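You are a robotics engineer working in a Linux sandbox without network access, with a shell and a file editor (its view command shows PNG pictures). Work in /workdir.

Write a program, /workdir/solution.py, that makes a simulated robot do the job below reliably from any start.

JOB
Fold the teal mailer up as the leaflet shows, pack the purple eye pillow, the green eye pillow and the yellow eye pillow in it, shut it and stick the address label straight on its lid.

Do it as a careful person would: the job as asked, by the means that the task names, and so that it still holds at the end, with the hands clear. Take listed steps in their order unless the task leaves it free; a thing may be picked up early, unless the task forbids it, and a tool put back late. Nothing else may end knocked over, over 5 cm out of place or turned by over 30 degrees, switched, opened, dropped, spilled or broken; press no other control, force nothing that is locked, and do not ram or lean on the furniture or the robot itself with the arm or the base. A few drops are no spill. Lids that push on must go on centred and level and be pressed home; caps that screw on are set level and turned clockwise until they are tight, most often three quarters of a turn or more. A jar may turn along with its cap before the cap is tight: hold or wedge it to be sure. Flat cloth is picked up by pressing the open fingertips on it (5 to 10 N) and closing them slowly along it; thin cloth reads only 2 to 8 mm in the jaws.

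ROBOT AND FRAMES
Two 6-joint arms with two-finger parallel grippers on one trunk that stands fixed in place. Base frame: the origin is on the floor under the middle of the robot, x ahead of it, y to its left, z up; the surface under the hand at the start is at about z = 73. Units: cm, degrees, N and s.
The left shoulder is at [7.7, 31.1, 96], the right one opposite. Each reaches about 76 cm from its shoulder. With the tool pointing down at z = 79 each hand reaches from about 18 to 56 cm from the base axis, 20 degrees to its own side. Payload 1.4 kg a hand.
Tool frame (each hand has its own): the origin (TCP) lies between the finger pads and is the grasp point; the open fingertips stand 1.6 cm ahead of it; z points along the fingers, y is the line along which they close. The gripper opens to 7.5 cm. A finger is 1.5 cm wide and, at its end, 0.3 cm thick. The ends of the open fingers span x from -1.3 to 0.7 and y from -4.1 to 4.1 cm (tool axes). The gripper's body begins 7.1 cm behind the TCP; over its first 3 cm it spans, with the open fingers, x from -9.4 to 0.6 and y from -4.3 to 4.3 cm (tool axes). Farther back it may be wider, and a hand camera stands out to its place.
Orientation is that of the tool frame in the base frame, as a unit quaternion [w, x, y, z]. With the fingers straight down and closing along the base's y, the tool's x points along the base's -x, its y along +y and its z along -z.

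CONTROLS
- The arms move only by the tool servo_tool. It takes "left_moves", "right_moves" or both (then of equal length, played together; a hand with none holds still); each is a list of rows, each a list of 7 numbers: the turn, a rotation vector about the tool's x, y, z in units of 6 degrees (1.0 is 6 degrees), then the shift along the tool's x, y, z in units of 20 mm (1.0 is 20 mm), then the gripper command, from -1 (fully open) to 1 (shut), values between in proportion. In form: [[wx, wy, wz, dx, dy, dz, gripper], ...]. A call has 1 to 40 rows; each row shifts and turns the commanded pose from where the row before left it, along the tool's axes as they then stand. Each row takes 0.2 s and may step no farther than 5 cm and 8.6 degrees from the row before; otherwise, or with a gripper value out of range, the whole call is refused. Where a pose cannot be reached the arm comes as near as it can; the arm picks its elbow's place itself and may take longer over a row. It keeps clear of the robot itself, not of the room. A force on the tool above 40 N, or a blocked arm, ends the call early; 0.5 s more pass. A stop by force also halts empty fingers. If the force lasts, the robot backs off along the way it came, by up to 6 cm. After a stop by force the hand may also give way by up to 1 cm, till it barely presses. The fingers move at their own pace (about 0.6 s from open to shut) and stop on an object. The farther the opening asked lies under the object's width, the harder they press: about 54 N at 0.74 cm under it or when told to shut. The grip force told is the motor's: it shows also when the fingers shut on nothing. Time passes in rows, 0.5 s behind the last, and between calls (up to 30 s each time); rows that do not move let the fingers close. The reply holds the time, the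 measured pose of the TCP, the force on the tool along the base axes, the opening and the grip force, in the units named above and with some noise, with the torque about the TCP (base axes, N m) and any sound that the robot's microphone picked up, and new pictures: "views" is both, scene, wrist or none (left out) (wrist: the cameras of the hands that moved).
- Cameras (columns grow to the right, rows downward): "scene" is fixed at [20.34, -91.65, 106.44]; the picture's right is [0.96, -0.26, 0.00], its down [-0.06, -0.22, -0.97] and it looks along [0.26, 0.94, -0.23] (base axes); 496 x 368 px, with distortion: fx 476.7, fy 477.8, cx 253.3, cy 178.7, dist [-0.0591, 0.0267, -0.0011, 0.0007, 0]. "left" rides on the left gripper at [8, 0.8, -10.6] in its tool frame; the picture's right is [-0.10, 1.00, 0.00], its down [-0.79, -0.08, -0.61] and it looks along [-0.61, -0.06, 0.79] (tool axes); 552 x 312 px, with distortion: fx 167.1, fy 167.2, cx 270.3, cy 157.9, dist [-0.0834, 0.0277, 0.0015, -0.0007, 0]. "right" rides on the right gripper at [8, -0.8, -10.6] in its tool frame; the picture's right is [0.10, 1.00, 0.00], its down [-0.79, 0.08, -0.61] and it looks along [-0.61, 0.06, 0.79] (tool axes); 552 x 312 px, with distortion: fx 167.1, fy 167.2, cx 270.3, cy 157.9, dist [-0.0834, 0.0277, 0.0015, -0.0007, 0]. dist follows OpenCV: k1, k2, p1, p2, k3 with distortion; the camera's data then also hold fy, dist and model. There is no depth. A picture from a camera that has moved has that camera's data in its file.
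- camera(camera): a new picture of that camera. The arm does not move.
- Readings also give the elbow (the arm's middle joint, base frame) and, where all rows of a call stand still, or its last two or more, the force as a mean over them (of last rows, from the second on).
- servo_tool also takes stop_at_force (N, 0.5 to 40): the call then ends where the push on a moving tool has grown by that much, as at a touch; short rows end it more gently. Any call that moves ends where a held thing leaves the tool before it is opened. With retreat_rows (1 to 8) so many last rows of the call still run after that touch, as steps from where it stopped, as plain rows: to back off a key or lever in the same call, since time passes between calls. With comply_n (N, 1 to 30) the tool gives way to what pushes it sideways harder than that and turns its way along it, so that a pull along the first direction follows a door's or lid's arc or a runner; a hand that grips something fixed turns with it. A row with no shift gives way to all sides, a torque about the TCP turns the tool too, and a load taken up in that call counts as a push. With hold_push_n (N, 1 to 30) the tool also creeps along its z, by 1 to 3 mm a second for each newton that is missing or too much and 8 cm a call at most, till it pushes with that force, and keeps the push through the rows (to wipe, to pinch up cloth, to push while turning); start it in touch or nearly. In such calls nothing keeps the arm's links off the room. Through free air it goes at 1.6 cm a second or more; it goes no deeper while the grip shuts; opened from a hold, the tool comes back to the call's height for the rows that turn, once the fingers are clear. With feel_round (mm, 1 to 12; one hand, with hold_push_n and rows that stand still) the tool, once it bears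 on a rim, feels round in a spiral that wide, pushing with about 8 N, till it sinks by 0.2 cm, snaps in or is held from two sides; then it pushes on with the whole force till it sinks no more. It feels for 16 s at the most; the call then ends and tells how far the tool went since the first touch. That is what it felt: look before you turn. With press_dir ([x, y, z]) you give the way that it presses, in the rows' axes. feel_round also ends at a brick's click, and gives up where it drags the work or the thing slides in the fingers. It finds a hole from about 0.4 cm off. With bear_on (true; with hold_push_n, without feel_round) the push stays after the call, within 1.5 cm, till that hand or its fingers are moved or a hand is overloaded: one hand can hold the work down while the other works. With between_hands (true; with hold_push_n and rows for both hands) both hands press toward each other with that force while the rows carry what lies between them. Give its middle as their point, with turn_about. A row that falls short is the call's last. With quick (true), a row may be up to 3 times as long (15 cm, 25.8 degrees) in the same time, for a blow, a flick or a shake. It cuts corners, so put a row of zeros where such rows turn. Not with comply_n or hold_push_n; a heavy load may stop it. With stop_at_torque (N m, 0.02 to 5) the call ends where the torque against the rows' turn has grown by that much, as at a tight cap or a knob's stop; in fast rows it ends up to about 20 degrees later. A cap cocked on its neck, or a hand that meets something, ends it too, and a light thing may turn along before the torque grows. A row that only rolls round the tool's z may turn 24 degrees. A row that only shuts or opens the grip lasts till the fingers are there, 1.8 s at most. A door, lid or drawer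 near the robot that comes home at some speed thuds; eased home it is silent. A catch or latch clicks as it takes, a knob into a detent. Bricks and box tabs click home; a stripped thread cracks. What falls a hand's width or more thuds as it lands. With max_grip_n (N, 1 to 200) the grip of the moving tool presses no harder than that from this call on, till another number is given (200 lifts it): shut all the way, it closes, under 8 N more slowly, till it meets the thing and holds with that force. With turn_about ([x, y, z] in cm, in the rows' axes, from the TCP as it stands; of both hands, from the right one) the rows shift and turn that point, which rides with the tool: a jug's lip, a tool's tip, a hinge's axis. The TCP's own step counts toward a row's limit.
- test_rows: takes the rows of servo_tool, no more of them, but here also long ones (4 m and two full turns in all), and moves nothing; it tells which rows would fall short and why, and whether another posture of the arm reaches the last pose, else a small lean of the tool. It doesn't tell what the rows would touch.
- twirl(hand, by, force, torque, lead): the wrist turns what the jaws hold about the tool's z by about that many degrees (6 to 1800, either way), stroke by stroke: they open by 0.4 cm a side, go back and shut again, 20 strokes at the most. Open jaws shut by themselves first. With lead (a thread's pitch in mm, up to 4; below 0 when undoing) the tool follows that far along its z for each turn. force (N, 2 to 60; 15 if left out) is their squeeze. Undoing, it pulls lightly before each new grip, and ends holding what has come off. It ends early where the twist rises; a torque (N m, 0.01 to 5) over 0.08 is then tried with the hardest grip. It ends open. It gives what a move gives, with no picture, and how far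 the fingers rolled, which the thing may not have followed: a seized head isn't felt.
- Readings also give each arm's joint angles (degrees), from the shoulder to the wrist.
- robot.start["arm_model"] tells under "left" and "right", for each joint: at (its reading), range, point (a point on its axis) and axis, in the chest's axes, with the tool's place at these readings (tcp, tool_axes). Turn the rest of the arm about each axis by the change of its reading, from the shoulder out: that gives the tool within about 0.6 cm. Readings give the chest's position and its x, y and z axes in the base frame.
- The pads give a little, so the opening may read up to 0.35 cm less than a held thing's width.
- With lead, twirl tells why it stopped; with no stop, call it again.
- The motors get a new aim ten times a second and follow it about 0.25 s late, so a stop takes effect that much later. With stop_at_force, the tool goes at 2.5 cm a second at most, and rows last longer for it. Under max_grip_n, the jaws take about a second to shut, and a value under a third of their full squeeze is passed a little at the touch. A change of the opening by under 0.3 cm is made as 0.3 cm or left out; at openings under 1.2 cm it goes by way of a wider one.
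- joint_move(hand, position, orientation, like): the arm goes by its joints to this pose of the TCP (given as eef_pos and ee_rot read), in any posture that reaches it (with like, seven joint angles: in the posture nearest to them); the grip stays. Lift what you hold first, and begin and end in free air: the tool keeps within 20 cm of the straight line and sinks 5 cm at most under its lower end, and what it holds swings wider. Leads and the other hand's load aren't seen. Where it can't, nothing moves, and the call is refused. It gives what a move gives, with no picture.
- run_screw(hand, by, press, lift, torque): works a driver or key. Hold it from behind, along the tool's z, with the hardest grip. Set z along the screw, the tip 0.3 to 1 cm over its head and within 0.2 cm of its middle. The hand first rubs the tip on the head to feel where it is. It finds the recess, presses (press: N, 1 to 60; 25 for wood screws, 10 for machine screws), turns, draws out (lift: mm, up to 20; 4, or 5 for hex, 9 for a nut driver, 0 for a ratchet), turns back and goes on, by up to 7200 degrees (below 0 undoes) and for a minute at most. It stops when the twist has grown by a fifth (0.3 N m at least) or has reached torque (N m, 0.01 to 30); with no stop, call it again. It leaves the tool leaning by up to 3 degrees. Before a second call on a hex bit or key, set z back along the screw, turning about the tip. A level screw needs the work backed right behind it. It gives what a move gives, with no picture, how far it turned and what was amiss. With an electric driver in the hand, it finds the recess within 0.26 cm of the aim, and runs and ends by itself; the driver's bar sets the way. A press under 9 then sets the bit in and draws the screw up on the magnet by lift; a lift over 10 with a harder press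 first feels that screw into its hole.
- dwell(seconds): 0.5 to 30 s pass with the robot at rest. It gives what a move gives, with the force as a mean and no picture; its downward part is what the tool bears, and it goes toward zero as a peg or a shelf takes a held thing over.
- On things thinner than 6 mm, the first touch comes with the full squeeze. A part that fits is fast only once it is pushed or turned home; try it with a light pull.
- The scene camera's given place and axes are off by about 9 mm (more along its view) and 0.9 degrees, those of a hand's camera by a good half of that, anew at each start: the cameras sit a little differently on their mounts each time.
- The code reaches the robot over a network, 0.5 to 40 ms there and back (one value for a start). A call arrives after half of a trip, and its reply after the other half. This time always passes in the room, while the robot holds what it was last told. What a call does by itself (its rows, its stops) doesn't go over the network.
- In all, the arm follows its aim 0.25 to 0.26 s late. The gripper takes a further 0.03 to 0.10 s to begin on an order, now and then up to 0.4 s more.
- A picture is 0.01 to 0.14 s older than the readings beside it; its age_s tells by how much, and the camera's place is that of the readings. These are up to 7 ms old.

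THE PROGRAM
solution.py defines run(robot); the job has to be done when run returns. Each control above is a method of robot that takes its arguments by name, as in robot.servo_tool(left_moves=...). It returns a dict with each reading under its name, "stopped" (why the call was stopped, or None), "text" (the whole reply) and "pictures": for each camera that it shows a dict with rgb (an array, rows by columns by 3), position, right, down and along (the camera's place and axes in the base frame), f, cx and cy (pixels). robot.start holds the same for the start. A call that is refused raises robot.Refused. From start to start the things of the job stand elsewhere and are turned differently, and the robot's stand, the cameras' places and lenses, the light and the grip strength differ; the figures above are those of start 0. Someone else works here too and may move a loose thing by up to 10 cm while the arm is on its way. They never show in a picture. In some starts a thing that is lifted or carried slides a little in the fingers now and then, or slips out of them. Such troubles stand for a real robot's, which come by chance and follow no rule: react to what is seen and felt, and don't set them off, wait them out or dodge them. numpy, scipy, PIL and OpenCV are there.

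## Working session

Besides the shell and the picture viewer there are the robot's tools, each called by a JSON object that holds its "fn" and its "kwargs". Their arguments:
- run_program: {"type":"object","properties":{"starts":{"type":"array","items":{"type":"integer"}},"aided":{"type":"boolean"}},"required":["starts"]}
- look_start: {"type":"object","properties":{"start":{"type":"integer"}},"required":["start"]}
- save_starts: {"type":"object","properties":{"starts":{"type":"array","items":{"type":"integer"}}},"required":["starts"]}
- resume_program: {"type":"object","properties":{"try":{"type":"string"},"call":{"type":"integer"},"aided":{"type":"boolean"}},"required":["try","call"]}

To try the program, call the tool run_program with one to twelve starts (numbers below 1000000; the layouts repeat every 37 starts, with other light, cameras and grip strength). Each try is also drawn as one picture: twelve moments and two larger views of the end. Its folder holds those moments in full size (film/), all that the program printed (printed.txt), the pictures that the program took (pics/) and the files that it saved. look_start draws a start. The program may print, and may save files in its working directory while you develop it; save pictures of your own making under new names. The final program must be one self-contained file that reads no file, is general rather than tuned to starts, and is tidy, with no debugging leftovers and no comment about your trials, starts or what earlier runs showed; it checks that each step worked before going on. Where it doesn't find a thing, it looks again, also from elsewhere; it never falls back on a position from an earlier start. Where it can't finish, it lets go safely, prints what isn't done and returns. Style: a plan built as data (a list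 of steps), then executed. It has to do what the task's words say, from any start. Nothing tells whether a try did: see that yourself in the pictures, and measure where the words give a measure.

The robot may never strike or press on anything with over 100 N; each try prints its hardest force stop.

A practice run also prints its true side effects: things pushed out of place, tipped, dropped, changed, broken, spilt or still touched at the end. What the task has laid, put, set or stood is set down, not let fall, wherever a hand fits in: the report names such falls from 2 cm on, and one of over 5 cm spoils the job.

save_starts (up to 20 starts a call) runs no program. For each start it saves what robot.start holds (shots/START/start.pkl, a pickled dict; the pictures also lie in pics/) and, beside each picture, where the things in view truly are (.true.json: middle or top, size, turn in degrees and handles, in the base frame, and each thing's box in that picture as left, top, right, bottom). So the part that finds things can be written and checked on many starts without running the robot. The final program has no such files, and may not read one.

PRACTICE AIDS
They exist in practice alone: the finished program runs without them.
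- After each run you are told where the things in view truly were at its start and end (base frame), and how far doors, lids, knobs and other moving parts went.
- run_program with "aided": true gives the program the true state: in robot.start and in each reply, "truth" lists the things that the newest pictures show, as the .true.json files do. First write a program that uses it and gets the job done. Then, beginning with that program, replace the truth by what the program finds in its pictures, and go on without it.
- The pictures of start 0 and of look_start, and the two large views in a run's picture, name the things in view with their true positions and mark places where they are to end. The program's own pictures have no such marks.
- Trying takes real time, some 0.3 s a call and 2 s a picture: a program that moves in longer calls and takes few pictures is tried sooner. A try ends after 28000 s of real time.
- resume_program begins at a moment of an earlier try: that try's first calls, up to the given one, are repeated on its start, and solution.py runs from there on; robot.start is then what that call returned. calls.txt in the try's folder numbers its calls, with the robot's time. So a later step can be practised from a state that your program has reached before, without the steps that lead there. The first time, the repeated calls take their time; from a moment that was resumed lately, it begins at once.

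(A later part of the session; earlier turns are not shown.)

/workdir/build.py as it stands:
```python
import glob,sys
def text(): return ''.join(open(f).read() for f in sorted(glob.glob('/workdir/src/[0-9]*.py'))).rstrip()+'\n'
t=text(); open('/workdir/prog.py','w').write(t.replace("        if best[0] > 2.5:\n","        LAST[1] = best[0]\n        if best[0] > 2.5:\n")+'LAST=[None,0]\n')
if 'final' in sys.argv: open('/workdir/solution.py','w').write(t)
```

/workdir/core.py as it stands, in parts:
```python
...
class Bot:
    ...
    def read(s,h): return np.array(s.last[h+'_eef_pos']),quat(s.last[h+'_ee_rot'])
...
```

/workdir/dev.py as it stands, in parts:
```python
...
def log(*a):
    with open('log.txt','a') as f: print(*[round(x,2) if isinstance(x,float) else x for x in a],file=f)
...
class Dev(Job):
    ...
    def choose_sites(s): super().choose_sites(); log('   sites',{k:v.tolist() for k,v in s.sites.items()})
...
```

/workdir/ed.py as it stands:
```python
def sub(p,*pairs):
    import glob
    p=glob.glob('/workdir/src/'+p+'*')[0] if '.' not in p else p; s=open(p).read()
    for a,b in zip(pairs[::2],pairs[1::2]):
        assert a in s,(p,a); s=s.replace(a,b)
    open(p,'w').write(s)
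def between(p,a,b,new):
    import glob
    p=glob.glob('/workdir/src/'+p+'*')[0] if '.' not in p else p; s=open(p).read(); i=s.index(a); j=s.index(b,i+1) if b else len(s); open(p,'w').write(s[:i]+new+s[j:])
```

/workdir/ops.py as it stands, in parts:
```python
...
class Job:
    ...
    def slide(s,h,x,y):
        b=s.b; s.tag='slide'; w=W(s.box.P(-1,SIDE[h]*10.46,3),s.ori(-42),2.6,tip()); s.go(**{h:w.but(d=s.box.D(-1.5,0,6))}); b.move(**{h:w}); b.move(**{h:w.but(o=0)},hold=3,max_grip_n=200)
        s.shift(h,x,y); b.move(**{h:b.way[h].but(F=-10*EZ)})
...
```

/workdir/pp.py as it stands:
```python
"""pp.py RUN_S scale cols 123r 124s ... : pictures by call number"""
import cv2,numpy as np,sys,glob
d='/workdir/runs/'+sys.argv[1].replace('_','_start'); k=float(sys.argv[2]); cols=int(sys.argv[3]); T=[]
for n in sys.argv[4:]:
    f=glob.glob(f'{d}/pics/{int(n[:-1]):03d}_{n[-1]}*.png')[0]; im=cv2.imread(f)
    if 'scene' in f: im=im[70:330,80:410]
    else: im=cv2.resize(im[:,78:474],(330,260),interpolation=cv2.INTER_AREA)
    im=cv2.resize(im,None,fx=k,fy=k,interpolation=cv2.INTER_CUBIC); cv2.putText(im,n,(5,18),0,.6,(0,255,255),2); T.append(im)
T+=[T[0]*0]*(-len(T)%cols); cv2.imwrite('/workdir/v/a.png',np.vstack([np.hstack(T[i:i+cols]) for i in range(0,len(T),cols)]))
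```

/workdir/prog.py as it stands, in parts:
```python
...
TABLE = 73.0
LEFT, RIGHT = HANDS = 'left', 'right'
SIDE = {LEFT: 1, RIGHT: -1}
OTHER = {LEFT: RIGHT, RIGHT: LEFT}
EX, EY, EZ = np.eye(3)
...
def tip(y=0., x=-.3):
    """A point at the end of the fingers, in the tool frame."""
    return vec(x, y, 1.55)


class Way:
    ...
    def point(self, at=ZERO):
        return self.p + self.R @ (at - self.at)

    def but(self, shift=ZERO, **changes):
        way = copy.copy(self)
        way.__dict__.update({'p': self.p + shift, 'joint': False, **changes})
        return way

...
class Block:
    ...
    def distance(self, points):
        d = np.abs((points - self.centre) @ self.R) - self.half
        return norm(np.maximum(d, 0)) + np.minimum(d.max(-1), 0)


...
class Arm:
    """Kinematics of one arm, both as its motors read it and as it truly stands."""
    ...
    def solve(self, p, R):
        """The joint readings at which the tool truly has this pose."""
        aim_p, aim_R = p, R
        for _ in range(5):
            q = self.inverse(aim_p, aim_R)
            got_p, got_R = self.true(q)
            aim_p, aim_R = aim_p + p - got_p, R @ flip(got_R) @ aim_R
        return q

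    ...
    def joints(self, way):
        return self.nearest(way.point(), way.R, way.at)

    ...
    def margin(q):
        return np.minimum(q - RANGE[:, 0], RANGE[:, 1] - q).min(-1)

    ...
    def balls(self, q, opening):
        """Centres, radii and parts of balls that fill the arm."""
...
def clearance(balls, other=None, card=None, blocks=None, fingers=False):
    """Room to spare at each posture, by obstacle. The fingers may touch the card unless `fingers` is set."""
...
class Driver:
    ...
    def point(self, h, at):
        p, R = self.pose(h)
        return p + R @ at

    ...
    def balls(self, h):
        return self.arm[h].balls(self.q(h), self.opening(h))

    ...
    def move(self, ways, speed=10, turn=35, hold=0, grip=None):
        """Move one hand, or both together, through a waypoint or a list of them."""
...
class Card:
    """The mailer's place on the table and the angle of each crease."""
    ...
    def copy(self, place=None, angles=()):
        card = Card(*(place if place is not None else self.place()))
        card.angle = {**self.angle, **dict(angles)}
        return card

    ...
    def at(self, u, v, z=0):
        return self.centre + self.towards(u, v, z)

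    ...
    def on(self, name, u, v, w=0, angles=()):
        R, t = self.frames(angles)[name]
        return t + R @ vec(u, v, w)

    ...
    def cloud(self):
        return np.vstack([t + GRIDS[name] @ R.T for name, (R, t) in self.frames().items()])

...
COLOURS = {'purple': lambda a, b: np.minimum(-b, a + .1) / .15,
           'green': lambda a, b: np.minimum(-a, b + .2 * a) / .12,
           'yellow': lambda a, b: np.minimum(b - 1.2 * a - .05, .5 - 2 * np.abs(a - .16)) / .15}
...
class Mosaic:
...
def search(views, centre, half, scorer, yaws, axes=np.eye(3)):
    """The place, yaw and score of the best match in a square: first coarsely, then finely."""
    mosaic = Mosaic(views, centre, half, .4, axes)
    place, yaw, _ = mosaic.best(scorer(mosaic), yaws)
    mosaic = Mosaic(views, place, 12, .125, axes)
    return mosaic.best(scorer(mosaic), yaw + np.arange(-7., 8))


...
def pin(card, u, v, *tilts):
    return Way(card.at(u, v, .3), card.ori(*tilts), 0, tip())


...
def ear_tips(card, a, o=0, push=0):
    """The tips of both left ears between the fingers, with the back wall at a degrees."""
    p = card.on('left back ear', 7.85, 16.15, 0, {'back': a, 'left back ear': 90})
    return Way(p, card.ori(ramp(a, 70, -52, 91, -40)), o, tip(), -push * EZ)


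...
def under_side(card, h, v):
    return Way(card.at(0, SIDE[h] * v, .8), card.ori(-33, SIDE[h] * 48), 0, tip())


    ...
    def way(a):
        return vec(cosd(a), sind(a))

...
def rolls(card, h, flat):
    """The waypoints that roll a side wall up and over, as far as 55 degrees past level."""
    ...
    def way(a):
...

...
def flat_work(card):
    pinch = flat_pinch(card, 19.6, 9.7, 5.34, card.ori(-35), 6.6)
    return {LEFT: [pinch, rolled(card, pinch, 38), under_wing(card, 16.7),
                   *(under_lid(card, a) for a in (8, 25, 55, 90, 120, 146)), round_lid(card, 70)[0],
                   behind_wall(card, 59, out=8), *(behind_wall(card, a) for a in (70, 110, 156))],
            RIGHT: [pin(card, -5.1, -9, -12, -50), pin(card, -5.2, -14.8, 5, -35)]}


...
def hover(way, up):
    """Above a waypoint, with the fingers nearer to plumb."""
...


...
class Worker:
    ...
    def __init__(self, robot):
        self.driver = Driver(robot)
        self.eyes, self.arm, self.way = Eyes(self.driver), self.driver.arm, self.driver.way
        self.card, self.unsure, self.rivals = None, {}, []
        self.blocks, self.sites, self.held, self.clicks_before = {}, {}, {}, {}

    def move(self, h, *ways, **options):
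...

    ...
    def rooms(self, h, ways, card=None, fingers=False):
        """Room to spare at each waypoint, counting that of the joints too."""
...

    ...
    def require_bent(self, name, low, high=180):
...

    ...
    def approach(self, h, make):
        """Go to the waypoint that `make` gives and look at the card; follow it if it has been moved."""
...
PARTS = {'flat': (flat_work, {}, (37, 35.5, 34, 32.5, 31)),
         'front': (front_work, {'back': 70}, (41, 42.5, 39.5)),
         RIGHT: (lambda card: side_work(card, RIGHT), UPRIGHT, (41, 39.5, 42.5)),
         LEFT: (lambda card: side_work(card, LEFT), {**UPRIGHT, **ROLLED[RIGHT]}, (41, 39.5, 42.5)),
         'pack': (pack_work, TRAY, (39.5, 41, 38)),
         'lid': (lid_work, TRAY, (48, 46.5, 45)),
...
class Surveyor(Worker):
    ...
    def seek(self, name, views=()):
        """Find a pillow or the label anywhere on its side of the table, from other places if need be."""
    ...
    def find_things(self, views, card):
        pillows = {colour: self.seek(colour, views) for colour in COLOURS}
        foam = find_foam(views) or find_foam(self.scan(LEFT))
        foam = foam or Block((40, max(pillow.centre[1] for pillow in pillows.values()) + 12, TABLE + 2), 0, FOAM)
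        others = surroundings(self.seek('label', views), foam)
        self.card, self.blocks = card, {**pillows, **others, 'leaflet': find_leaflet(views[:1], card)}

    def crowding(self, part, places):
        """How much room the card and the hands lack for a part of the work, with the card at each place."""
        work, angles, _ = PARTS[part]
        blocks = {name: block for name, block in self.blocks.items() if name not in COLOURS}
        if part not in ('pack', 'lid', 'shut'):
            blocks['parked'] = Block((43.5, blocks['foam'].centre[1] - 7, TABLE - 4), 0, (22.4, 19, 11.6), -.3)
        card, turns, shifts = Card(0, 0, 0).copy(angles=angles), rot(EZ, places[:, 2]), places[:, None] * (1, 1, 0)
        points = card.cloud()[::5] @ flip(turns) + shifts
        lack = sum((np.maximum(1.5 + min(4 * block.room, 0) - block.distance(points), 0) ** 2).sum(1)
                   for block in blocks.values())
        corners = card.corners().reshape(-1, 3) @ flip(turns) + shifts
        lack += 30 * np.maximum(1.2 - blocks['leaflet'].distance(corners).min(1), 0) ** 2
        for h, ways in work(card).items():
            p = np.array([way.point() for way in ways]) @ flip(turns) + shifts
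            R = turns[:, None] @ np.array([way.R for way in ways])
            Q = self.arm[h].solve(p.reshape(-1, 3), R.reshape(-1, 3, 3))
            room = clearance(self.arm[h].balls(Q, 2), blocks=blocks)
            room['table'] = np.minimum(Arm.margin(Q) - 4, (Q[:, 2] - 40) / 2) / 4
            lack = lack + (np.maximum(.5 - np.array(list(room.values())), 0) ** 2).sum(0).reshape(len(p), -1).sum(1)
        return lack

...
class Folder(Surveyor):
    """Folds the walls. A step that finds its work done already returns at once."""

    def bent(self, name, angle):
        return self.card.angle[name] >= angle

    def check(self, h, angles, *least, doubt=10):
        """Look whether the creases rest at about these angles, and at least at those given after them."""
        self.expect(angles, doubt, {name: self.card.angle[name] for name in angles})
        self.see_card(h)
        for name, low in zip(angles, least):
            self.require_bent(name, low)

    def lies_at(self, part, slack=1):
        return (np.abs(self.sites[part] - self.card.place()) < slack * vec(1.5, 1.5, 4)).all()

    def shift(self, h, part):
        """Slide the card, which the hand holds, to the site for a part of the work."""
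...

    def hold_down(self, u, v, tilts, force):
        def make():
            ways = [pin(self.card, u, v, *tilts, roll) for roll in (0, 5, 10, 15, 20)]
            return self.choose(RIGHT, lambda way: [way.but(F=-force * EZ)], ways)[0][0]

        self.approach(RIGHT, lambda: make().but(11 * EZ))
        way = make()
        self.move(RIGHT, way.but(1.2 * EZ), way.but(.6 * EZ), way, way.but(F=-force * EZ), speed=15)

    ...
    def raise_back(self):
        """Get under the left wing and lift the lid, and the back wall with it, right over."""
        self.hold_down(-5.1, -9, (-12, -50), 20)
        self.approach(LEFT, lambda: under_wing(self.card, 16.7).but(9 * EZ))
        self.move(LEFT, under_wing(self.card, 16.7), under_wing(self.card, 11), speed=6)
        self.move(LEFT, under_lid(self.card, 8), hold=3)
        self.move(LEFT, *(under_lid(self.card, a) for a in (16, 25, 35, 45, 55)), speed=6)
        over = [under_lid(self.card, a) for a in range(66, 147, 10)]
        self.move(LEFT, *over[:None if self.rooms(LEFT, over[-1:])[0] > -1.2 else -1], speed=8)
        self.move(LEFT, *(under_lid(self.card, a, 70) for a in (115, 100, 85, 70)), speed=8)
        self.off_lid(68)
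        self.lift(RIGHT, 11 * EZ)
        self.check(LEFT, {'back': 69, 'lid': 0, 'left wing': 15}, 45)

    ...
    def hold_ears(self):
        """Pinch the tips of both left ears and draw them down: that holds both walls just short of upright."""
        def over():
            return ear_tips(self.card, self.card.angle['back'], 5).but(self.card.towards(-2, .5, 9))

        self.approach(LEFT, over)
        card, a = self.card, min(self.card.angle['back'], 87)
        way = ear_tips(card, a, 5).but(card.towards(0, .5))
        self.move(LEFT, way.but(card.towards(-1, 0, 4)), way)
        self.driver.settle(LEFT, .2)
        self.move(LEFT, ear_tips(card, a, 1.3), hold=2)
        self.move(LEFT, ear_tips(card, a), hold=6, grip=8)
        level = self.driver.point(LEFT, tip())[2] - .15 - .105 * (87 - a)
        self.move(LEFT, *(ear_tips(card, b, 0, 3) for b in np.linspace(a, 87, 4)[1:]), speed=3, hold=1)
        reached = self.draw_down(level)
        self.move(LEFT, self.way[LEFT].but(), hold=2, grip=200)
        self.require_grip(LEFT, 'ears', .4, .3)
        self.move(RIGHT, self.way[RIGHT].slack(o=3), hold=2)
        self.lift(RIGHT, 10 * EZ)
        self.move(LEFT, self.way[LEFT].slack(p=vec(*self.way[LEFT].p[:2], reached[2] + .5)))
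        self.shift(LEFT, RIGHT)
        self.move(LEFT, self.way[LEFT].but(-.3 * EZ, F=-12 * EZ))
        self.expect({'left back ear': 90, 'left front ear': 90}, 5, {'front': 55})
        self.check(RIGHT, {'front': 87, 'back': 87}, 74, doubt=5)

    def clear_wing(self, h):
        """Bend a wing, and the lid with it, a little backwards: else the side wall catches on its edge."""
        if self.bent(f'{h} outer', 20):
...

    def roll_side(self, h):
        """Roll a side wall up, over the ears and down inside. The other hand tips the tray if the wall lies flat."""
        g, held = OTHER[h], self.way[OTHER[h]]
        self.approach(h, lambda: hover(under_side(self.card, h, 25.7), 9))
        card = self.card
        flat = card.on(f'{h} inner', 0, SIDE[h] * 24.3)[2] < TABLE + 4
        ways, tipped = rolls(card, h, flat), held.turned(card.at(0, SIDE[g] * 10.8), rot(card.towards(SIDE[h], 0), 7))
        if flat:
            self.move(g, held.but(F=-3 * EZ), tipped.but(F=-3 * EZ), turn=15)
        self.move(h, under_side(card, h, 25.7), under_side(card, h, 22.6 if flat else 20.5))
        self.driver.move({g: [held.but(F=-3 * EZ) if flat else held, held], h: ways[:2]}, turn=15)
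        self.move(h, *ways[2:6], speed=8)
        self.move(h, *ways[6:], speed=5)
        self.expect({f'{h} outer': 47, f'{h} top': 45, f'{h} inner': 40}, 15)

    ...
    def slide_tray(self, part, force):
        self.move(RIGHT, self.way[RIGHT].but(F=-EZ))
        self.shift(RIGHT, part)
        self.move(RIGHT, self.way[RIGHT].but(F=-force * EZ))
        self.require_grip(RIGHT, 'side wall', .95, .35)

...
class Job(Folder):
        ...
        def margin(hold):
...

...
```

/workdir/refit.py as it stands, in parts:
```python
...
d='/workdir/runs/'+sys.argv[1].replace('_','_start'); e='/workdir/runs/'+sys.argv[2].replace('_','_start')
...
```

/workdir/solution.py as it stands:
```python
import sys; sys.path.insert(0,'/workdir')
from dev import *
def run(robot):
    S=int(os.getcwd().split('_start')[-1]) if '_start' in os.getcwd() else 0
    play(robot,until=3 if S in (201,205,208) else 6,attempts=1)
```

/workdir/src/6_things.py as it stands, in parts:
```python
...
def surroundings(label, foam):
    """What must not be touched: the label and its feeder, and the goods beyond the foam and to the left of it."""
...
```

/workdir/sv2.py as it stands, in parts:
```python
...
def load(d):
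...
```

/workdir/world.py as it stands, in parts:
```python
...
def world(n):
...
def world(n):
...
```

```bash
cd /workdir; cat > pins.py <<'EOF'
from dev import *
job=Dev.__new__(Dev); job.__dict__,_=pickle.load(open('runs/138_start201/state0107.pkl','rb'))
C=((-3.5,-9.2,(-12,-50)),(-3.5,-8.4,(-12,-50)),(-3.2,-8.4,(-8,-52)),(-.8,-9.1,(-12,-50)),(-.8,-9.1,(-15,-55)),(-1.5,-8.7,(-15,-55)))
for site in ((31.5,-3.7,-3),(31,0,0),(29.7,0,-3),(31,8,8),(31,-10,8),(30,-10,0),(34,-6,8),(37,0,0)):
    c=Card(*site); out=[]
    for u,v,t in C:
        ways=[pin(c,u,v,*t,roll).but(F=-20*EZ) for roll in (0,10,20)]
        out.append(' '.join('%.1f'%r for r in job.rooms(RIGHT,ways)))
    print(site,' | '.join(out))
c=Card(37,0,0)
for u,v,t in C:
    out=[]
    for roll in (0,20):
        B=job.arm[RIGHT].balls(job.arm[RIGHT].joints(pin(c,u,v,*t,roll)),0); r=[]
        for w in (0,-10,-20,-30):
            P=np.vstack([c.copy(angles={'back':a,'right wing':w}).cloud() for a in range(100,147,2)]); P=P[P[:,2]>TABLE+1]
            r.append('%.1f'%((cKDTree(P).query(B[0])[0]-B[1]).min()))
        out.append(' '.join(r))
    print(u,v,t,out)
EOF
python3 pins.py; grep -h "pin err" runs/13[48]*/log.txt | awk 'NR%3==1' | tr -d '\n' | sed 's/   pin err//g'; echo; grep -A4 -h "raise_back" runs/134*/log.txt | grep "back=\|Rw" | cut -c1-150
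```

```text
(31.5, -3.7, -3) -3.6 -2.7 -0.8 | -3.6 -2.7 -0.8 | -3.2 -1.5 0.5 | -2.4 -0.6 1.4 | -2.4 -1.1 0.5 | -2.8 -1.8 0.5
(31, 0, 0) -3.6 -2.4 -0.2 | -3.6 -2.4 -0.3 | -2.8 -1.5 1.1 | -2.4 -0.5 1.4 | -2.4 -1.2 0.5 | -2.4 -1.9 0.5
(29.7, 0, -3) -3.6 -3.6 -2.6 | -3.6 -3.6 -2.6 | -3.6 -3.3 -1.3 | -3.4 -2.4 -0.2 | -3.6 -2.4 -0.9 | -3.6 -3.0 -1.6
(31, 8, 8) -2.4 -0.9 1.4 | -2.4 -1.1 1.4 | -2.1 0.7 1.1 | -1.0 1.4 1.4 | -1.7 0.5 0.5 | -2.4 0.1 0.5
(31, -10, 8) -1.2 0.7 1.0 | -1.3 0.6 1.4 | -0.2 1.1 0.1 | 1.4 0.7 -0.8 | 0.5 0.0 -1.8 | 0.1 0.5 -1.0
(30, -10, 0) -3.6 -3.2 -1.2 | -3.6 -3.2 -1.2 | -3.6 -2.0 0.1 | -2.2 -0.5 1.4 | -2.7 -1.0 0.5 | -3.4 -1.7 0.3
(34, -6, 8) 1.4 1.4 1.4 | 1.4 1.4 1.4 | 1.1 1.1 1.1 | 1.4 1.4 1.4 | 0.5 0.4 0.1 | 0.5 0.5 0.5
(37, 0, 0) 0.1 1.4 1.4 | -0.0 1.4 1.4 | 1.1 1.1 1.1 | 1.4 1.4 1.4 | 0.5 0.5 0.5 | 0.5 0.5 0.5
-3.5 -9.2 (-12, -50) ['-1.4 -1.4 -1.1 -0.7', '-1.4 -1.5 -1.4 -1.3']
-3.5 -8.4 (-12, -50) ['-1.5 -1.5 -1.4 -1.4', '-1.5 -1.5 -1.5 -1.3']
-3.2 -8.4 (-8, -52) ['-1.6 -1.4 -1.3 -1.2', '-1.4 -1.4 -1.3 -1.4']
-0.8 -9.1 (-12, -50) ['-1.2 -1.2 -1.4 -1.2', '-1.3 -1.2 -1.4 -1.2']
-0.8 -9.1 (-15, -55) ['-1.2 -1.2 -0.9 -0.2', '-1.1 -1.1 -1.1 -1.1']
-1.5 -8.7 (-15, -55) ['-1.5 -1.6 -1.1 -0.4', '-1.2 -1.1 -1.0 -1.0']
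 [-0.1 -0.2 -0.4] [-0.1 -0.1 -0.4] [-0.3 -0.1 -0.3] [-0.2 -0.3 -0.5] [ 0.1 -0.6 -0.7] [ 0.3 -0.3 -0.1] [-0.5 -0.3 -0.2] [-0.8 -0.1 -0.3] [-0.7 -0.4 -0.2] [-0.8 -0.3 -0.3] [-0.7 -0.4 -0.4] [-0.5 -0.3 -0.5] [-0.9 -0.3 -0.7] [-0.7 -0.3 -0.5] [-0.  -0.3 -0.3]
   look#57 l  220/4 [ 28.8 -10.7   3.4] err [-0.   0.2  0. ]  back=41 Lw=13 
```

```bash
cd /workdir; python3 pp.py 137_210 .9 5 424s 427s 434s 457s 473s 476s 489s 540s 543s 550s 559s 573s 580s 583s 623s
```

```text
(no output)
```

View /workdir/v/a.png

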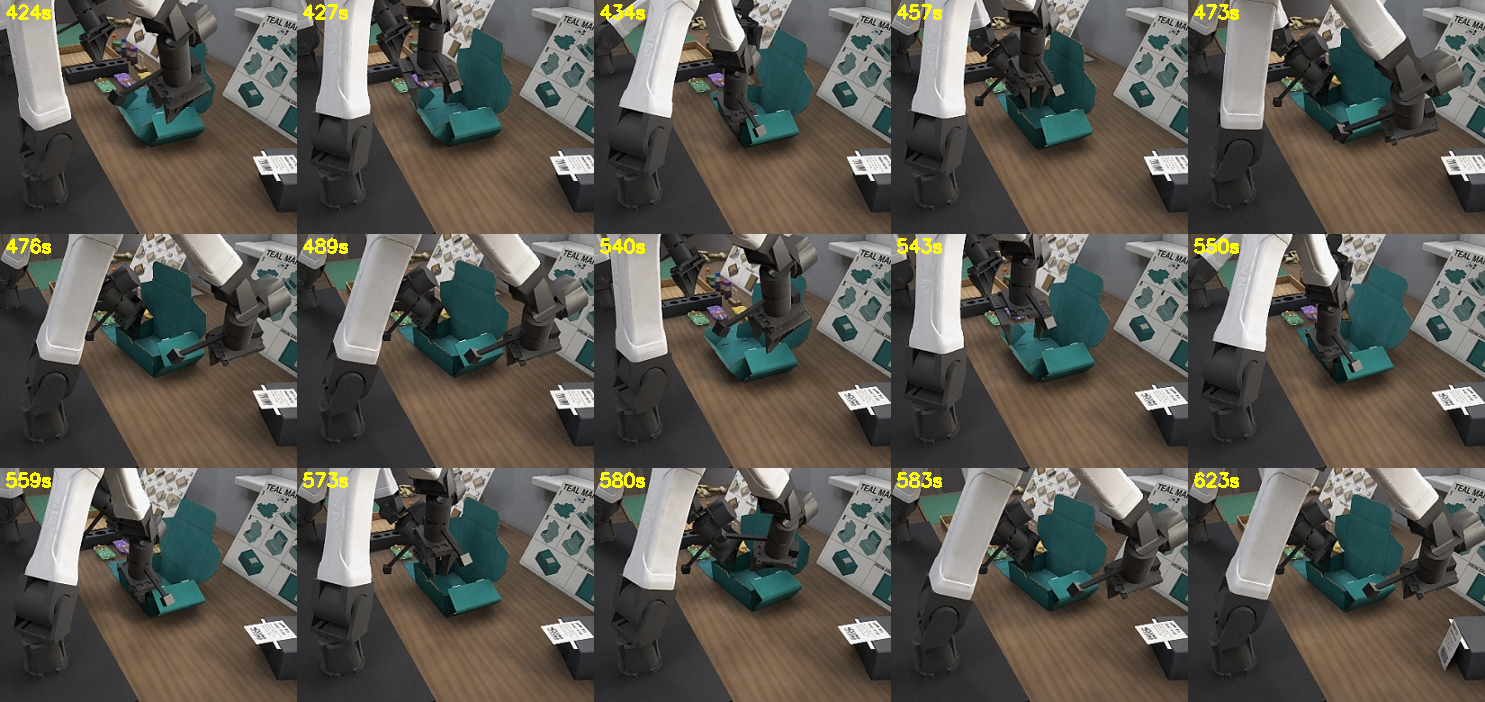

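```bash
cd /workdir; cat > e2.py <<'EOF'
from ed import *
sub('8b', """            ways = [pin(self.card, u, v, *tilts, roll) for roll in (0, 5, 10, 15, 20)]
""", """            inward = max(self.edge + 1.5 - self.card.at(u, v)[0], 0)
            ways = [pin(self.card, u + inward, v, *tilts, roll) for roll in (0, 5, 10, 15, 20)]
""", "self.hold_down(-5.1, -9, (-12, -50), 20)", "self.hold_down(-3.4, -8.4, (-10, -50), 20)",
"""        for _ in range(5):
            high = self.driver.point(LEFT, tip())[2] - level
""", """        for _ in range(8):
            high = self.driver.point(LEFT, tip())[2] - level
""",
"""        level = self.driver.point(LEFT, tip())[2] - .15 - .105 * (87 - a)
        self.move(LEFT, *(ear_tips(card, b, 0, 3) for b in np.linspace(a, 87, 4)[1:]), speed=3, hold=1)
""", """        level = self.driver.point(LEFT, tip())[2] - .105 * (self.back_aim - a)
        self.move(LEFT, *(ear_tips(card, b, 0, 1.5) for b in np.linspace(a, self.back_aim - 4, 4)[1:]), speed=3, hold=1)
""",
"""        self.check(RIGHT, {'front': 87, 'back': 87}, 74, doubt=5)
""", """        self.check(RIGHT, {'front': 87, 'back': 87}, 74, doubt=5)
        self.back_aim -= .6 * np.clip(self.card.angle['back'] - 88, -5, 5)
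        self.require_bent('back', 83.8, 90.7)
""",
"""        self.approach(h, lambda: hover(under_side(self.card, h, 25.7), 9))
        card = self.card
        flat = card.on(f'{h} inner', 0, SIDE[h] * 24.3)[2] < TABLE + 4
""", """        self.approach(h, lambda: hover(under_side(self.card, h, 25.7), 9))
        card = self.card
        flat = card.on(f'{h} inner', 0, SIDE[h] * 24.3)[2] < TABLE + 4
""",
"""        self.move(h, under_side(card, h, 25.7), under_side(card, h, 22.6 if flat else 20.5))
""", """        self.move(h, *(under_side(card, h, v) for v in ((25.7, 22.6) if flat else (23, 20.5))))
""",
'''    """Folds the walls. A step that finds its work done already returns at once."""

''', '''    """Folds the walls. A step that finds its work done already returns at once."""

    def __init__(self, robot):
        super().__init__(robot)
        self.clicks_before, self.back_aim = {}, 88

''',
'''        """Pinch the tips of both left ears and draw them down: that holds both walls just short of upright."""
''', '''        """Pinch the tips of both left ears and draw them down: that holds both walls just short of upright.

        The side wall catches on a back wall that is drawn too far, and on the ears of one that is not drawn far enough.
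        """
''')
sub('7b', """        self.blocks, self.sites, self.held, self.clicks_before = {}, {}, {}, {}
""", """        self.blocks, self.sites, self.held, self.edge = {}, {}, {}, 0
""")
sub('7a', "pin(card, -5.1, -9, -12, -50)", "pin(card, -3.4, -8.4, -10, -50)")
sub('8a', """        others = surroundings(self.seek('label', views), foam)
""", """        others, self.edge = surroundings(self.seek('label', views), foam), foam.centre[0] - FOAM_TO_EDGE
""", """        lack += 30 * np.maximum(1.2 - blocks['leaflet'].distance(corners).min(1), 0) ** 2
""", """        lack += 30 * np.maximum(1.2 - blocks['leaflet'].distance(corners).min(1), 0) ** 2
        lack += 10 * np.maximum(self.edge + 6.7 - places[:, 0], 0) ** 2
""")
EOF
PYTHONPATH=. python3 e2.py; sed -n 1,22p src/6_things.py; cat world.py; grep -n "def feeder_under" -A5 src/6_things.py; grep -n "Block(" src/6_things.py
```

```text
# ---------------------------------------------------------------- seeing the other things

COLOURS = {'purple': lambda a, b: np.minimum(-b, a + .1) / .15,
           'green': lambda a, b: np.minimum(-a, b + .2 * a) / .12,
           'yellow': lambda a, b: np.minimum(b - 1.2 * a - .05, .5 - 2 * np.abs(a - .16)) / .15}
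PILLOW, LABEL, FEEDER, FOAM = (11.8, 5.4, 1.8), (9, 6, .3), (12, 12, 7.5), (23.4, 5.6, 4.6)


class Mosaic:
    """Some views blended on a square, with rows along the x and columns along the y of the axes given."""

    def __init__(self, views, centre, half, step, axes=np.eye(3)):
        self.step, ticks = step, np.arange(-int(half / step), int(half / step) + 1) * step
        self.points = centre + np.stack(np.meshgrid(ticks, ticks, 0, indexing='ij'), -1)[:, :, 0] @ axes.T
        layers, weights = [], []
        for view in views:
            sight = self.points - view.p
            layers.append(sample(view.rgb, view.project(self.points)))
            weights.append(view.shows(self.points) * view.focus[0] ** 2 * -(sight @ axes[:, 2]) / norm(sight) ** 3)
        weights = np.array(weights)
        weights *= weights > .25 * weights.max(0)
        self.seen = weights.sum(0) > 0
from prog import *
import json
def things(n):
    T=[]
    for c in('scene','left','right'):
        for t in json.load(open(f'/workdir/shots/{n}/pics/000_{c}.true.json'))['things']:
            if not any(t['name']==u['name'] and t.get('centre')==u.get('centre') for u in T): T.append(t)
    return T
def world(n):
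    T=things(n); m=[t for t in T if t['name']=='teal mailer'][0]; card=Card(*m['centre'][:2],m['yaw']+90); B={}
    for c,t in zip(COLOURS,[t for t in T if t['name']=='eye pillow']): B[c]=Block(t['centre'],wrap(t['yaw']+90,180),PILLOW,0)
    t=[t for t in T if t['name']=='address label'][0]; B['label']=Block(t['centre'],t['yaw']+90,LABEL,2.5); B['feeder']=feeder_under(B['label'])
    F=[t['centre'] for t in T if t['name']=='foam insert']; P=np.array([B[c].centre for c in COLOURS]); L=B['label'].centre
    known={11:(36.7,53.5),13:(36.7,43.5),16:(31.7,43.5),17:(31.7,43.5),4:(41.7,53.5),5:(36.7,53.5),12:(41.7,38.5)}
    x=min((31.7,36.7,41.7,46.7),key=lambda x:abs(x-(2*(card.centre[0]+2.5)+2*(P[:,0].mean()-6.3)+L[0]-12.4)/5))
    low=max(B[c].centre[1]+abs(sind(B[c].yaw))*5.9+abs(cosd(B[c].yaw))*2.7+3.5 for c in COLOURS)
    y=min([y for y in(38.5,43.5,48.5,53.5,58.5,63.5) if y>low],key=lambda y:abs(y-(card.centre[1]+53+L[1]+85)/2))
    c=F[0] if F else (*known.get(n,(x,y)),75.3)
    B.update(surroundings(B['label'],Block(vec(*c)-.3*EY,0,FOAM)))
    return card,B
_world=world
def world(n):
    import pickle
    card,B=_world(n); p=pickle.load(open(f'/workdir/shots/{n}/start.pkl','rb'))['pictures']['scene']
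    B['leaflet']=find_leaflet([View(p,*given_pose(p),None,(np.zeros((1,3)),np.zeros(1)))],card); B['leaflet'].centre[0]-=.3
    return card,B
97:def feeder_under(label):
98-    return Block(vec(*label.centre[:2], TABLE + FEEDER[2] / 2) + label.R @ vec(3.8, 0, 0), label.yaw, FEEDER)
99-
100-
101-def find_foam(views):
102-    """The dark block that bounds the free part of the table on the left, by the foot of its right side."""
61:    return Block(place, yaw, PILLOW, 0) if score > .25 else None
94:    return Block(place, yaw, LABEL, 2.5) if score > (.4 if on_feeder else .2) else None
98:    return Block(vec(*label.centre[:2], TABLE + FEEDER[2] / 2) + label.R @ vec(3.8, 0, 0), label.yaw, FEEDER)
113:    return Block(place + FOAM[2] / 2 * EZ, yaw, FOAM) if score > .25 else None
126:    return Block((foot + 10, -2, TABLE + 10), 0, (20, 44, 20), 0)
133:            'goods': Block((x + 35, y + 10.7, TABLE + 5), 0, (40, 30, 10), .3),
134:            'gift tray': Block((x, y + 20, TABLE + 4), 0, (32, 30, 8), .5)}
```

```bash
cd /workdir; cat > e3.py <<'EOF'
from ed import *
sub('8b', "self.clicks_before, self.back_aim = {}, 88", "self.clicks_before, self.back_aim = {}, 89.5", "self.back_aim - 4, 4)", "self.back_aim - 5, 4)")
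sub('6_', "(23.4, 5.6, 4.6)\n", "(23.4, 5.6, 4.6)\nFOAM_TO_EDGE = 15  # from the middle of the foam insert to the near edge of the table\n")
EOF
PYTHONPATH=. python3 e3.py; python3 build.py; cat > st.py <<'EOF'
from dev import *; from world import world
job=Dev.__new__(Dev); job.__dict__,_=pickle.load(open('runs/138_start210/state0052.pkl','rb'))
for h in HANDS: job.arm[h].errors=job.arm[h].errors*0
for n in map(int,sys.argv[1:]):
    job.card,job.blocks=world(n); job.edge=job.blocks['foam'].centre[0]-16.5; Job.choose_sites(job); r=[]
    for part in ('flat','front',RIGHT,LEFT):
        work,angles,_=PARTS[part]; c=Card(*job.sites[part]).copy(angles=angles); worst=(9,'')
        for h,ways in work(c).items():
            for i,w in enumerate(ways):
                q=job.arm[h].joints(w); R=clearance(job.arm[h].balls(q,2),blocks={k:b for k,b in job.blocks.items() if k not in COLOURS}); R['table']=(Arm.margin(q)-4)/4
                worst=min(worst,*((round(float(v),1),f'{h[0]}{i}{k[:5]}') for k,v in R.items()))
        r.append('%g,%g,%g'%tuple(job.sites[part])+(' [%s %s]'%worst if worst[0]<-.2 else ''))
    print(n,round(job.edge),' | '.join(r),flush=True)
EOF
export OMP_NUM_THREADS=1; (python3 st.py $(seq 0 2 36) > /tmp/s0 & python3 st.py $(seq 1 2 35) > /tmp/s1; wait); sort -n /tmp/s0 /tmp/s1
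```

```text
0 20 34,-6,8 | 41,-6,0 | 39.5,0,0 | 41,-6,0
1 25 37,0,0 | 41,0,0 | 39.5,6,0 | 39.5,6,0
2 20 37,-2,0 | 41,-2,0 | 41,0,0 | 41,0,0
3 20 35.5,-4,0 | 41,-6,0 | 41,-4,-8 | 41,-4,-8
4 25 37,0,0 | 41,0,0 | 41,2,0 | 41,2,0
5 20 35.5,0,0 | 41,0,0 | 41,2,0 | 41,2,0
6 30 37,-2,0 | 41,-2,0 | 41,2,0 | 41,-2,0
7 20 35.5,0,0 | 41,0,0 | 39.5,4,0 | 39.5,4,0
8 15 32.5,0,8 | 41,2,0 | 39.5,12,0 | 41,0,0
9 25 37,-2,0 | 41,-2,0 | 41,-2,0 | 41,-2,0
10 25 37,0,0 | 41,0,0 | 41,10,0 | 41,0,0
11 20 35.5,0,0 | 41,0,0 | 41,8,0 | 41,0,0
12 25 34,-6,8 | 41,-12,0 | 41,-8,0 | 41,-12,0
13 20 35.5,-4,0 | 41,-6,0 | 39.5,0,0 | 41,-6,0
14 25 37,-2,0 | 41,-2,0 | 41,-2,0 | 41,-2,0
15 25 37,0,0 | 41,0,0 | 41,8,0 | 41,0,0
16 15 31,-8,8 [-0.8 r0shelf] | 41,-6,0 | 39.5,-2,0 | 41,-6,0
17 15 31,-8,8 [-0.8 r0shelf] | 41,-6,0 | 42.5,0,-16 | 41,-6,-8
18 25 37,0,0 | 41,0,0 | 39.5,8,0 | 41,0,0
19 25 37,-2,0 | 41,-2,0 | 41,-2,0 | 41,-2,0
20 15 31,2,8 [-0.8 l8shelf] | 39.5,4,0 | 39.5,12,-8 | 41,0,0
21 25 37,0,0 | 41,0,0 | 41,8,0 | 41,0,0
22 15 32.5,-8,8 | 41,-6,0 | 39.5,-2,0 | 41,-6,0
23 30 37,-4,8 | 41,-12,0 | 39.5,-8,0 | 41,-12,0
24 25 37,-2,0 | 41,-2,0 | 41,-2,0 | 41,-2,0
25 20 35.5,-4,0 | 41,-6,0 | 39.5,0,0 | 41,-6,0
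26 25 34,-6,8 | 41,-12,0 | 39.5,-8,0 | 41,-12,0
27 20 37,0,0 | 41,0,0 | 41,4,0 | 41,4,0
28 25 35.5,-4,0 | 41,-6,0 | 41,-6,0 | 41,-6,0
29 20 32.5,-8,8 | 41,-6,0 | 39.5,0,0 | 41,-6,0
30 20 35.5,0,0 | 41,0,0 | 39.5,4,-8 | 39.5,4,-8
31 25 37,-2,0 | 41,-2,0 | 39.5,-2,0 | 39.5,-2,0
32 20 35.5,0,0 | 41,0,0 | 41,6,-8 | 41,6,-8
33 25 37,0,0 | 41,0,0 | 39.5,6,0 | 39.5,6,0
34 25 35.5,-4,0 | 41,-6,0 | 39.5,-4,0 | 39.5,-4,0
35 25 37,0,0 | 41,0,0 | 41,0,0 | 41,0,0
36 20 37,-2,0 | 41,-2,0 | 41,4,0 | 41,-2,0
```

```bash
cd /workdir; python3 refit.py 137_210 138_210 266 472,right_outer=47,right_top=40,right_inner=60,front=86,back=90,right_front_ear=88 475 488 582 622; cat > lb.py <<'EOF'
from dev import *
job=Dev.__new__(Dev); job.__dict__,_=pickle.load(open('runs/138_start210/state0266.pkl','rb'))
b=job.blocks['label']; print(b.centre,b.yaw,job.gauge,job.sites[RIGHT])
for place in ((40,2.3,2.8),(40,1,0),(41,0,0),(41,0,4)):
    c=Card(*place).copy(angles={'front':86,'back':88})
    W=[hover(under_side(c,RIGHT,25.7),9),under_side(c,RIGHT,25.7),under_side(c,RIGHT,23),under_side(c,RIGHT,20.5),*rolls(c,RIGHT,False)]
    out=[]
    for w in W:
        C,r,part=job.arm[RIGHT].balls(job.arm[RIGHT].joints(w),w.o or 0); d=b.distance(C)-r; out.append('%.1f(%d)'%(d.min(),part[d.argmin()]))
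    print(place,*out)
EOF
python3 lb.py
```

```text
472 251 10 [40.9  4.8  6.9] front=88 back=93 tuck=-4 Lfe=89 Lbe=98 Lw=13 Rfe=88 Rbe=90 Ro=49 Rt=31 Ri=52
475 304 16 [40.9  4.9  7. ] front=88 back=92 Lfe=89 Lbe=101 Lw=14 Rfe=88 Rbe=90 Ro=49 Rt=29 Ri=52
488 326 9 [41.2  4.9  8.6] front=88 back=91 lid=-5 tuck=3 Lfe=89 Lbe=100 Lw=15 Rfe=87 Rbe=90 Ro=49 Rt=33 Ri=58
582 332 4 [41.6  4.6  8.1] front=88 back=89 lid=-6 Lfe=89 Lbe=97 Lw=15 Rfe=87 Rbe=90 Ro=52 Rt=41 Ri=67
622 327 10 [41.5  4.4  7.3] front=88 back=89 lid=-6 Lfe=89 Lbe=96 Lw=15 Rfe=87 Rbe=90 Ro=52 Rt=44 Ri=73
[ 50.8 -34.4  80.5] -25.0 (array([ 33.4, -12.1,  17. ]), array([ 33.7, -12.6,  16. ])) [39.5  2.   0. ]
(40, 2.3, 2.8) 8.2(0) 1.3(1) 2.3(1) 3.5(1) 2.4(1) 3.4(1) 5.2(1) 7.3(1) 7.9(1) 8.2(1) 10.8(1) 14.2(1) 17.0(0) 18.8(1)
(40, 1, 0) 8.7(0) 3.1(1) 3.3(1) 4.3(1) 3.2(1) 4.1(1) 5.7(1) 7.4(1) 7.8(1) 7.9(1) 10.1(1) 13.3(1) 15.9(0) 17.9(1)
(41, 0, 0) 7.8(0) 2.1(1) 2.1(1) 3.0(1) 1.9(1) 2.9(1) 4.7(1) 6.5(1) 6.8(1) 6.8(1) 8.9(1) 12.1(1) 14.7(0) 16.7(1)
(41, 0, 4) 6.3(0) -0.2(1) -0.1(1) 1.1(1) 0.0(1) 1.5(1) 3.6(1) 5.6(1) 6.0(1) 6.1(1) 8.5(1) 11.9(1) 14.6(0) 16.5(1)
```

```bash
cd /workdir; python3 refit.py 137_204 138_204 228 253 266,back=88,front=87,left_back_ear=90,left_front_ear=90 269 273,right_back_ear=88 276 280,right_front_ear=88 286 289; python3 refit.py 137_202 138_204 228 2>&1 | tail -1; cat > e4.py <<'EOF'
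from ed import *
between('8b', "    def roll_side(self, h):", "        flat = card.on(", '''    def roll_side(self, h):
        """Roll a side wall up, over the ears and down inside. The other hand tips the tray if the wall lies flat."""
        def over():
            return hover(under_side(self.card, h, 25.7), 9)

        g = OTHER[h]
        self.approach(h, over)
        if not self.lies_at(h, 1.5):
            self.slide(g, h, 12)
            self.approach(h, over)
        card, held = self.card, self.way[g]
''')
sub('8b', """        self.move(RIGHT, self.way[RIGHT].but(F=-EZ))
        self.shift(RIGHT, part)
        self.move(RIGHT, self.way[RIGHT].but(F=-force * EZ))
""", """        self.slide(RIGHT, part, force)
""", """    def hold_down(self""", '''    def slide(self, h, part, force):
        """Ease the pressure on the card, shift it and press it down again."""
        self.move(h, self.way[h].but(F=-EZ))
        self.shift(h, part)
        self.move(h, self.way[h].but(F=-force * EZ))

    def hold_down(self''')
EOF
PYTHONPATH=. python3 e4.py; python3 build.py; python3 - <<'EOF'
import glob,re,ast,numpy as np
for f in sorted(glob.glob('/workdir/runs/134_*/log.txt')):
    t=open(f).read(); S=ast.literal_eval(re.search(r'sites (\{.*\})',t)[1]); out=[]
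    for h in('right','left'):
        m=re.search(r'lock_side '+h+r'\n(?:.*look#.*\n)*.*look#\d+ \w+ +\d+/\d+ \[([^\]]*)\]',t)
        out.append((np.array(m[1].split(),float)-S[h]).round(1).tolist())
    print(out,end=' ')
EOF
```

```text
253 314 12 [40.4 -2.3 -3.6] front=87 back=71 Lfe=87 Lbe=88 Lw=18 Rbe=-14
266 236 47 [40.5 -2.2 -2.2] front=81 back=90 lid=4 Lfe=92 Lbe=90 Lw=17 Rbe=-11
269 280 46 [40.5 -2.  -2.3] front=81 back=91 Lfe=93 Lbe=92 Lw=17 Rbe=-14
273 272 53 [40.7 -1.8 -1.2] front=93 back=91 Lfe=93 Lbe=92 Lw=18 Rbe=88
276 332 62 [40.7 -1.8 -1.3] front=93 back=91 Lfe=93 Lbe=90 Lw=17 Rbe=88
280 357 60 [40.6 -2.  -1.7] front=100 back=90 tuck=4 Lfe=92 Lbe=92 Lw=19 Rfe=88 Rbe=88
286 307 61 [41.5 -1.1  3.4] front=95 back=91 Lfe=93 Lbe=97 Lt=-3 Lw=17 Rfe=85 Rbe=89
289 302 59 [41.4 -1.1  3.2] front=94 back=91 Lfe=94 Lbe=99 Lo=3 Lt=-4 Lw=18 Rfe=84 Rbe=90 Rt=-3
IndexError: list index out of range
[[0.1, 0.0, 2.1], [0.2, -0.1, -0.4]] [[0.0, -0.1, 1.4], [0.1, 0.0, -0.1]] [[0.1, 0.2, 2.3], [0.0, -0.0, -0.5]] [[-0.5, -0.1, 1.6], [-0.2, -0.1, -1.0]] [[0.0, 0.1, 2.4], [-0.1, -0.1, -0.4]] [[0.6, 0.4, 3.5], [0.1, 0.0, -0.5]] [[0.5, 0.4, 3.2], [0.1, -0.2, -1.1]] [[0.2, 0.2, 3.1], [0.2, 0.0, 1.3]] [[0.1, 0.0, 1.9], [0.4, -0.4, 2.1]] [[0.1, 0.0, 0.7], [0.5, -0.1, 0.8]] [[0.1, 0.6, 3.9], [0.3, 0.3, 1.8]] [[-0.1, 0.5, 3.3], [0.1, -0.1, -0.6]] 
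```

```bash
cd /workdir && python3 build.py final && awk 'length>120' solution.py | head; wc -l solution.py; grep -n "open(\|imwrite\|pickle\|truth" solution.py | head; cat build.py
```

```text
2486 solution.py
import glob,sys
def text(): return ''.join(open(f).read() for f in sorted(glob.glob('/workdir/src/[0-9]*.py'))).rstrip()+'\n'
t=text(); open('/workdir/prog.py','w').write(t.replace("        if best[0] > 2.5:\n","        LAST[1] = best[0]\n        if best[0] > 2.5:\n")+'LAST=[None,0]\n')
if 'final' in sys.argv: open('/workdir/solution.py','w').write(t)
```

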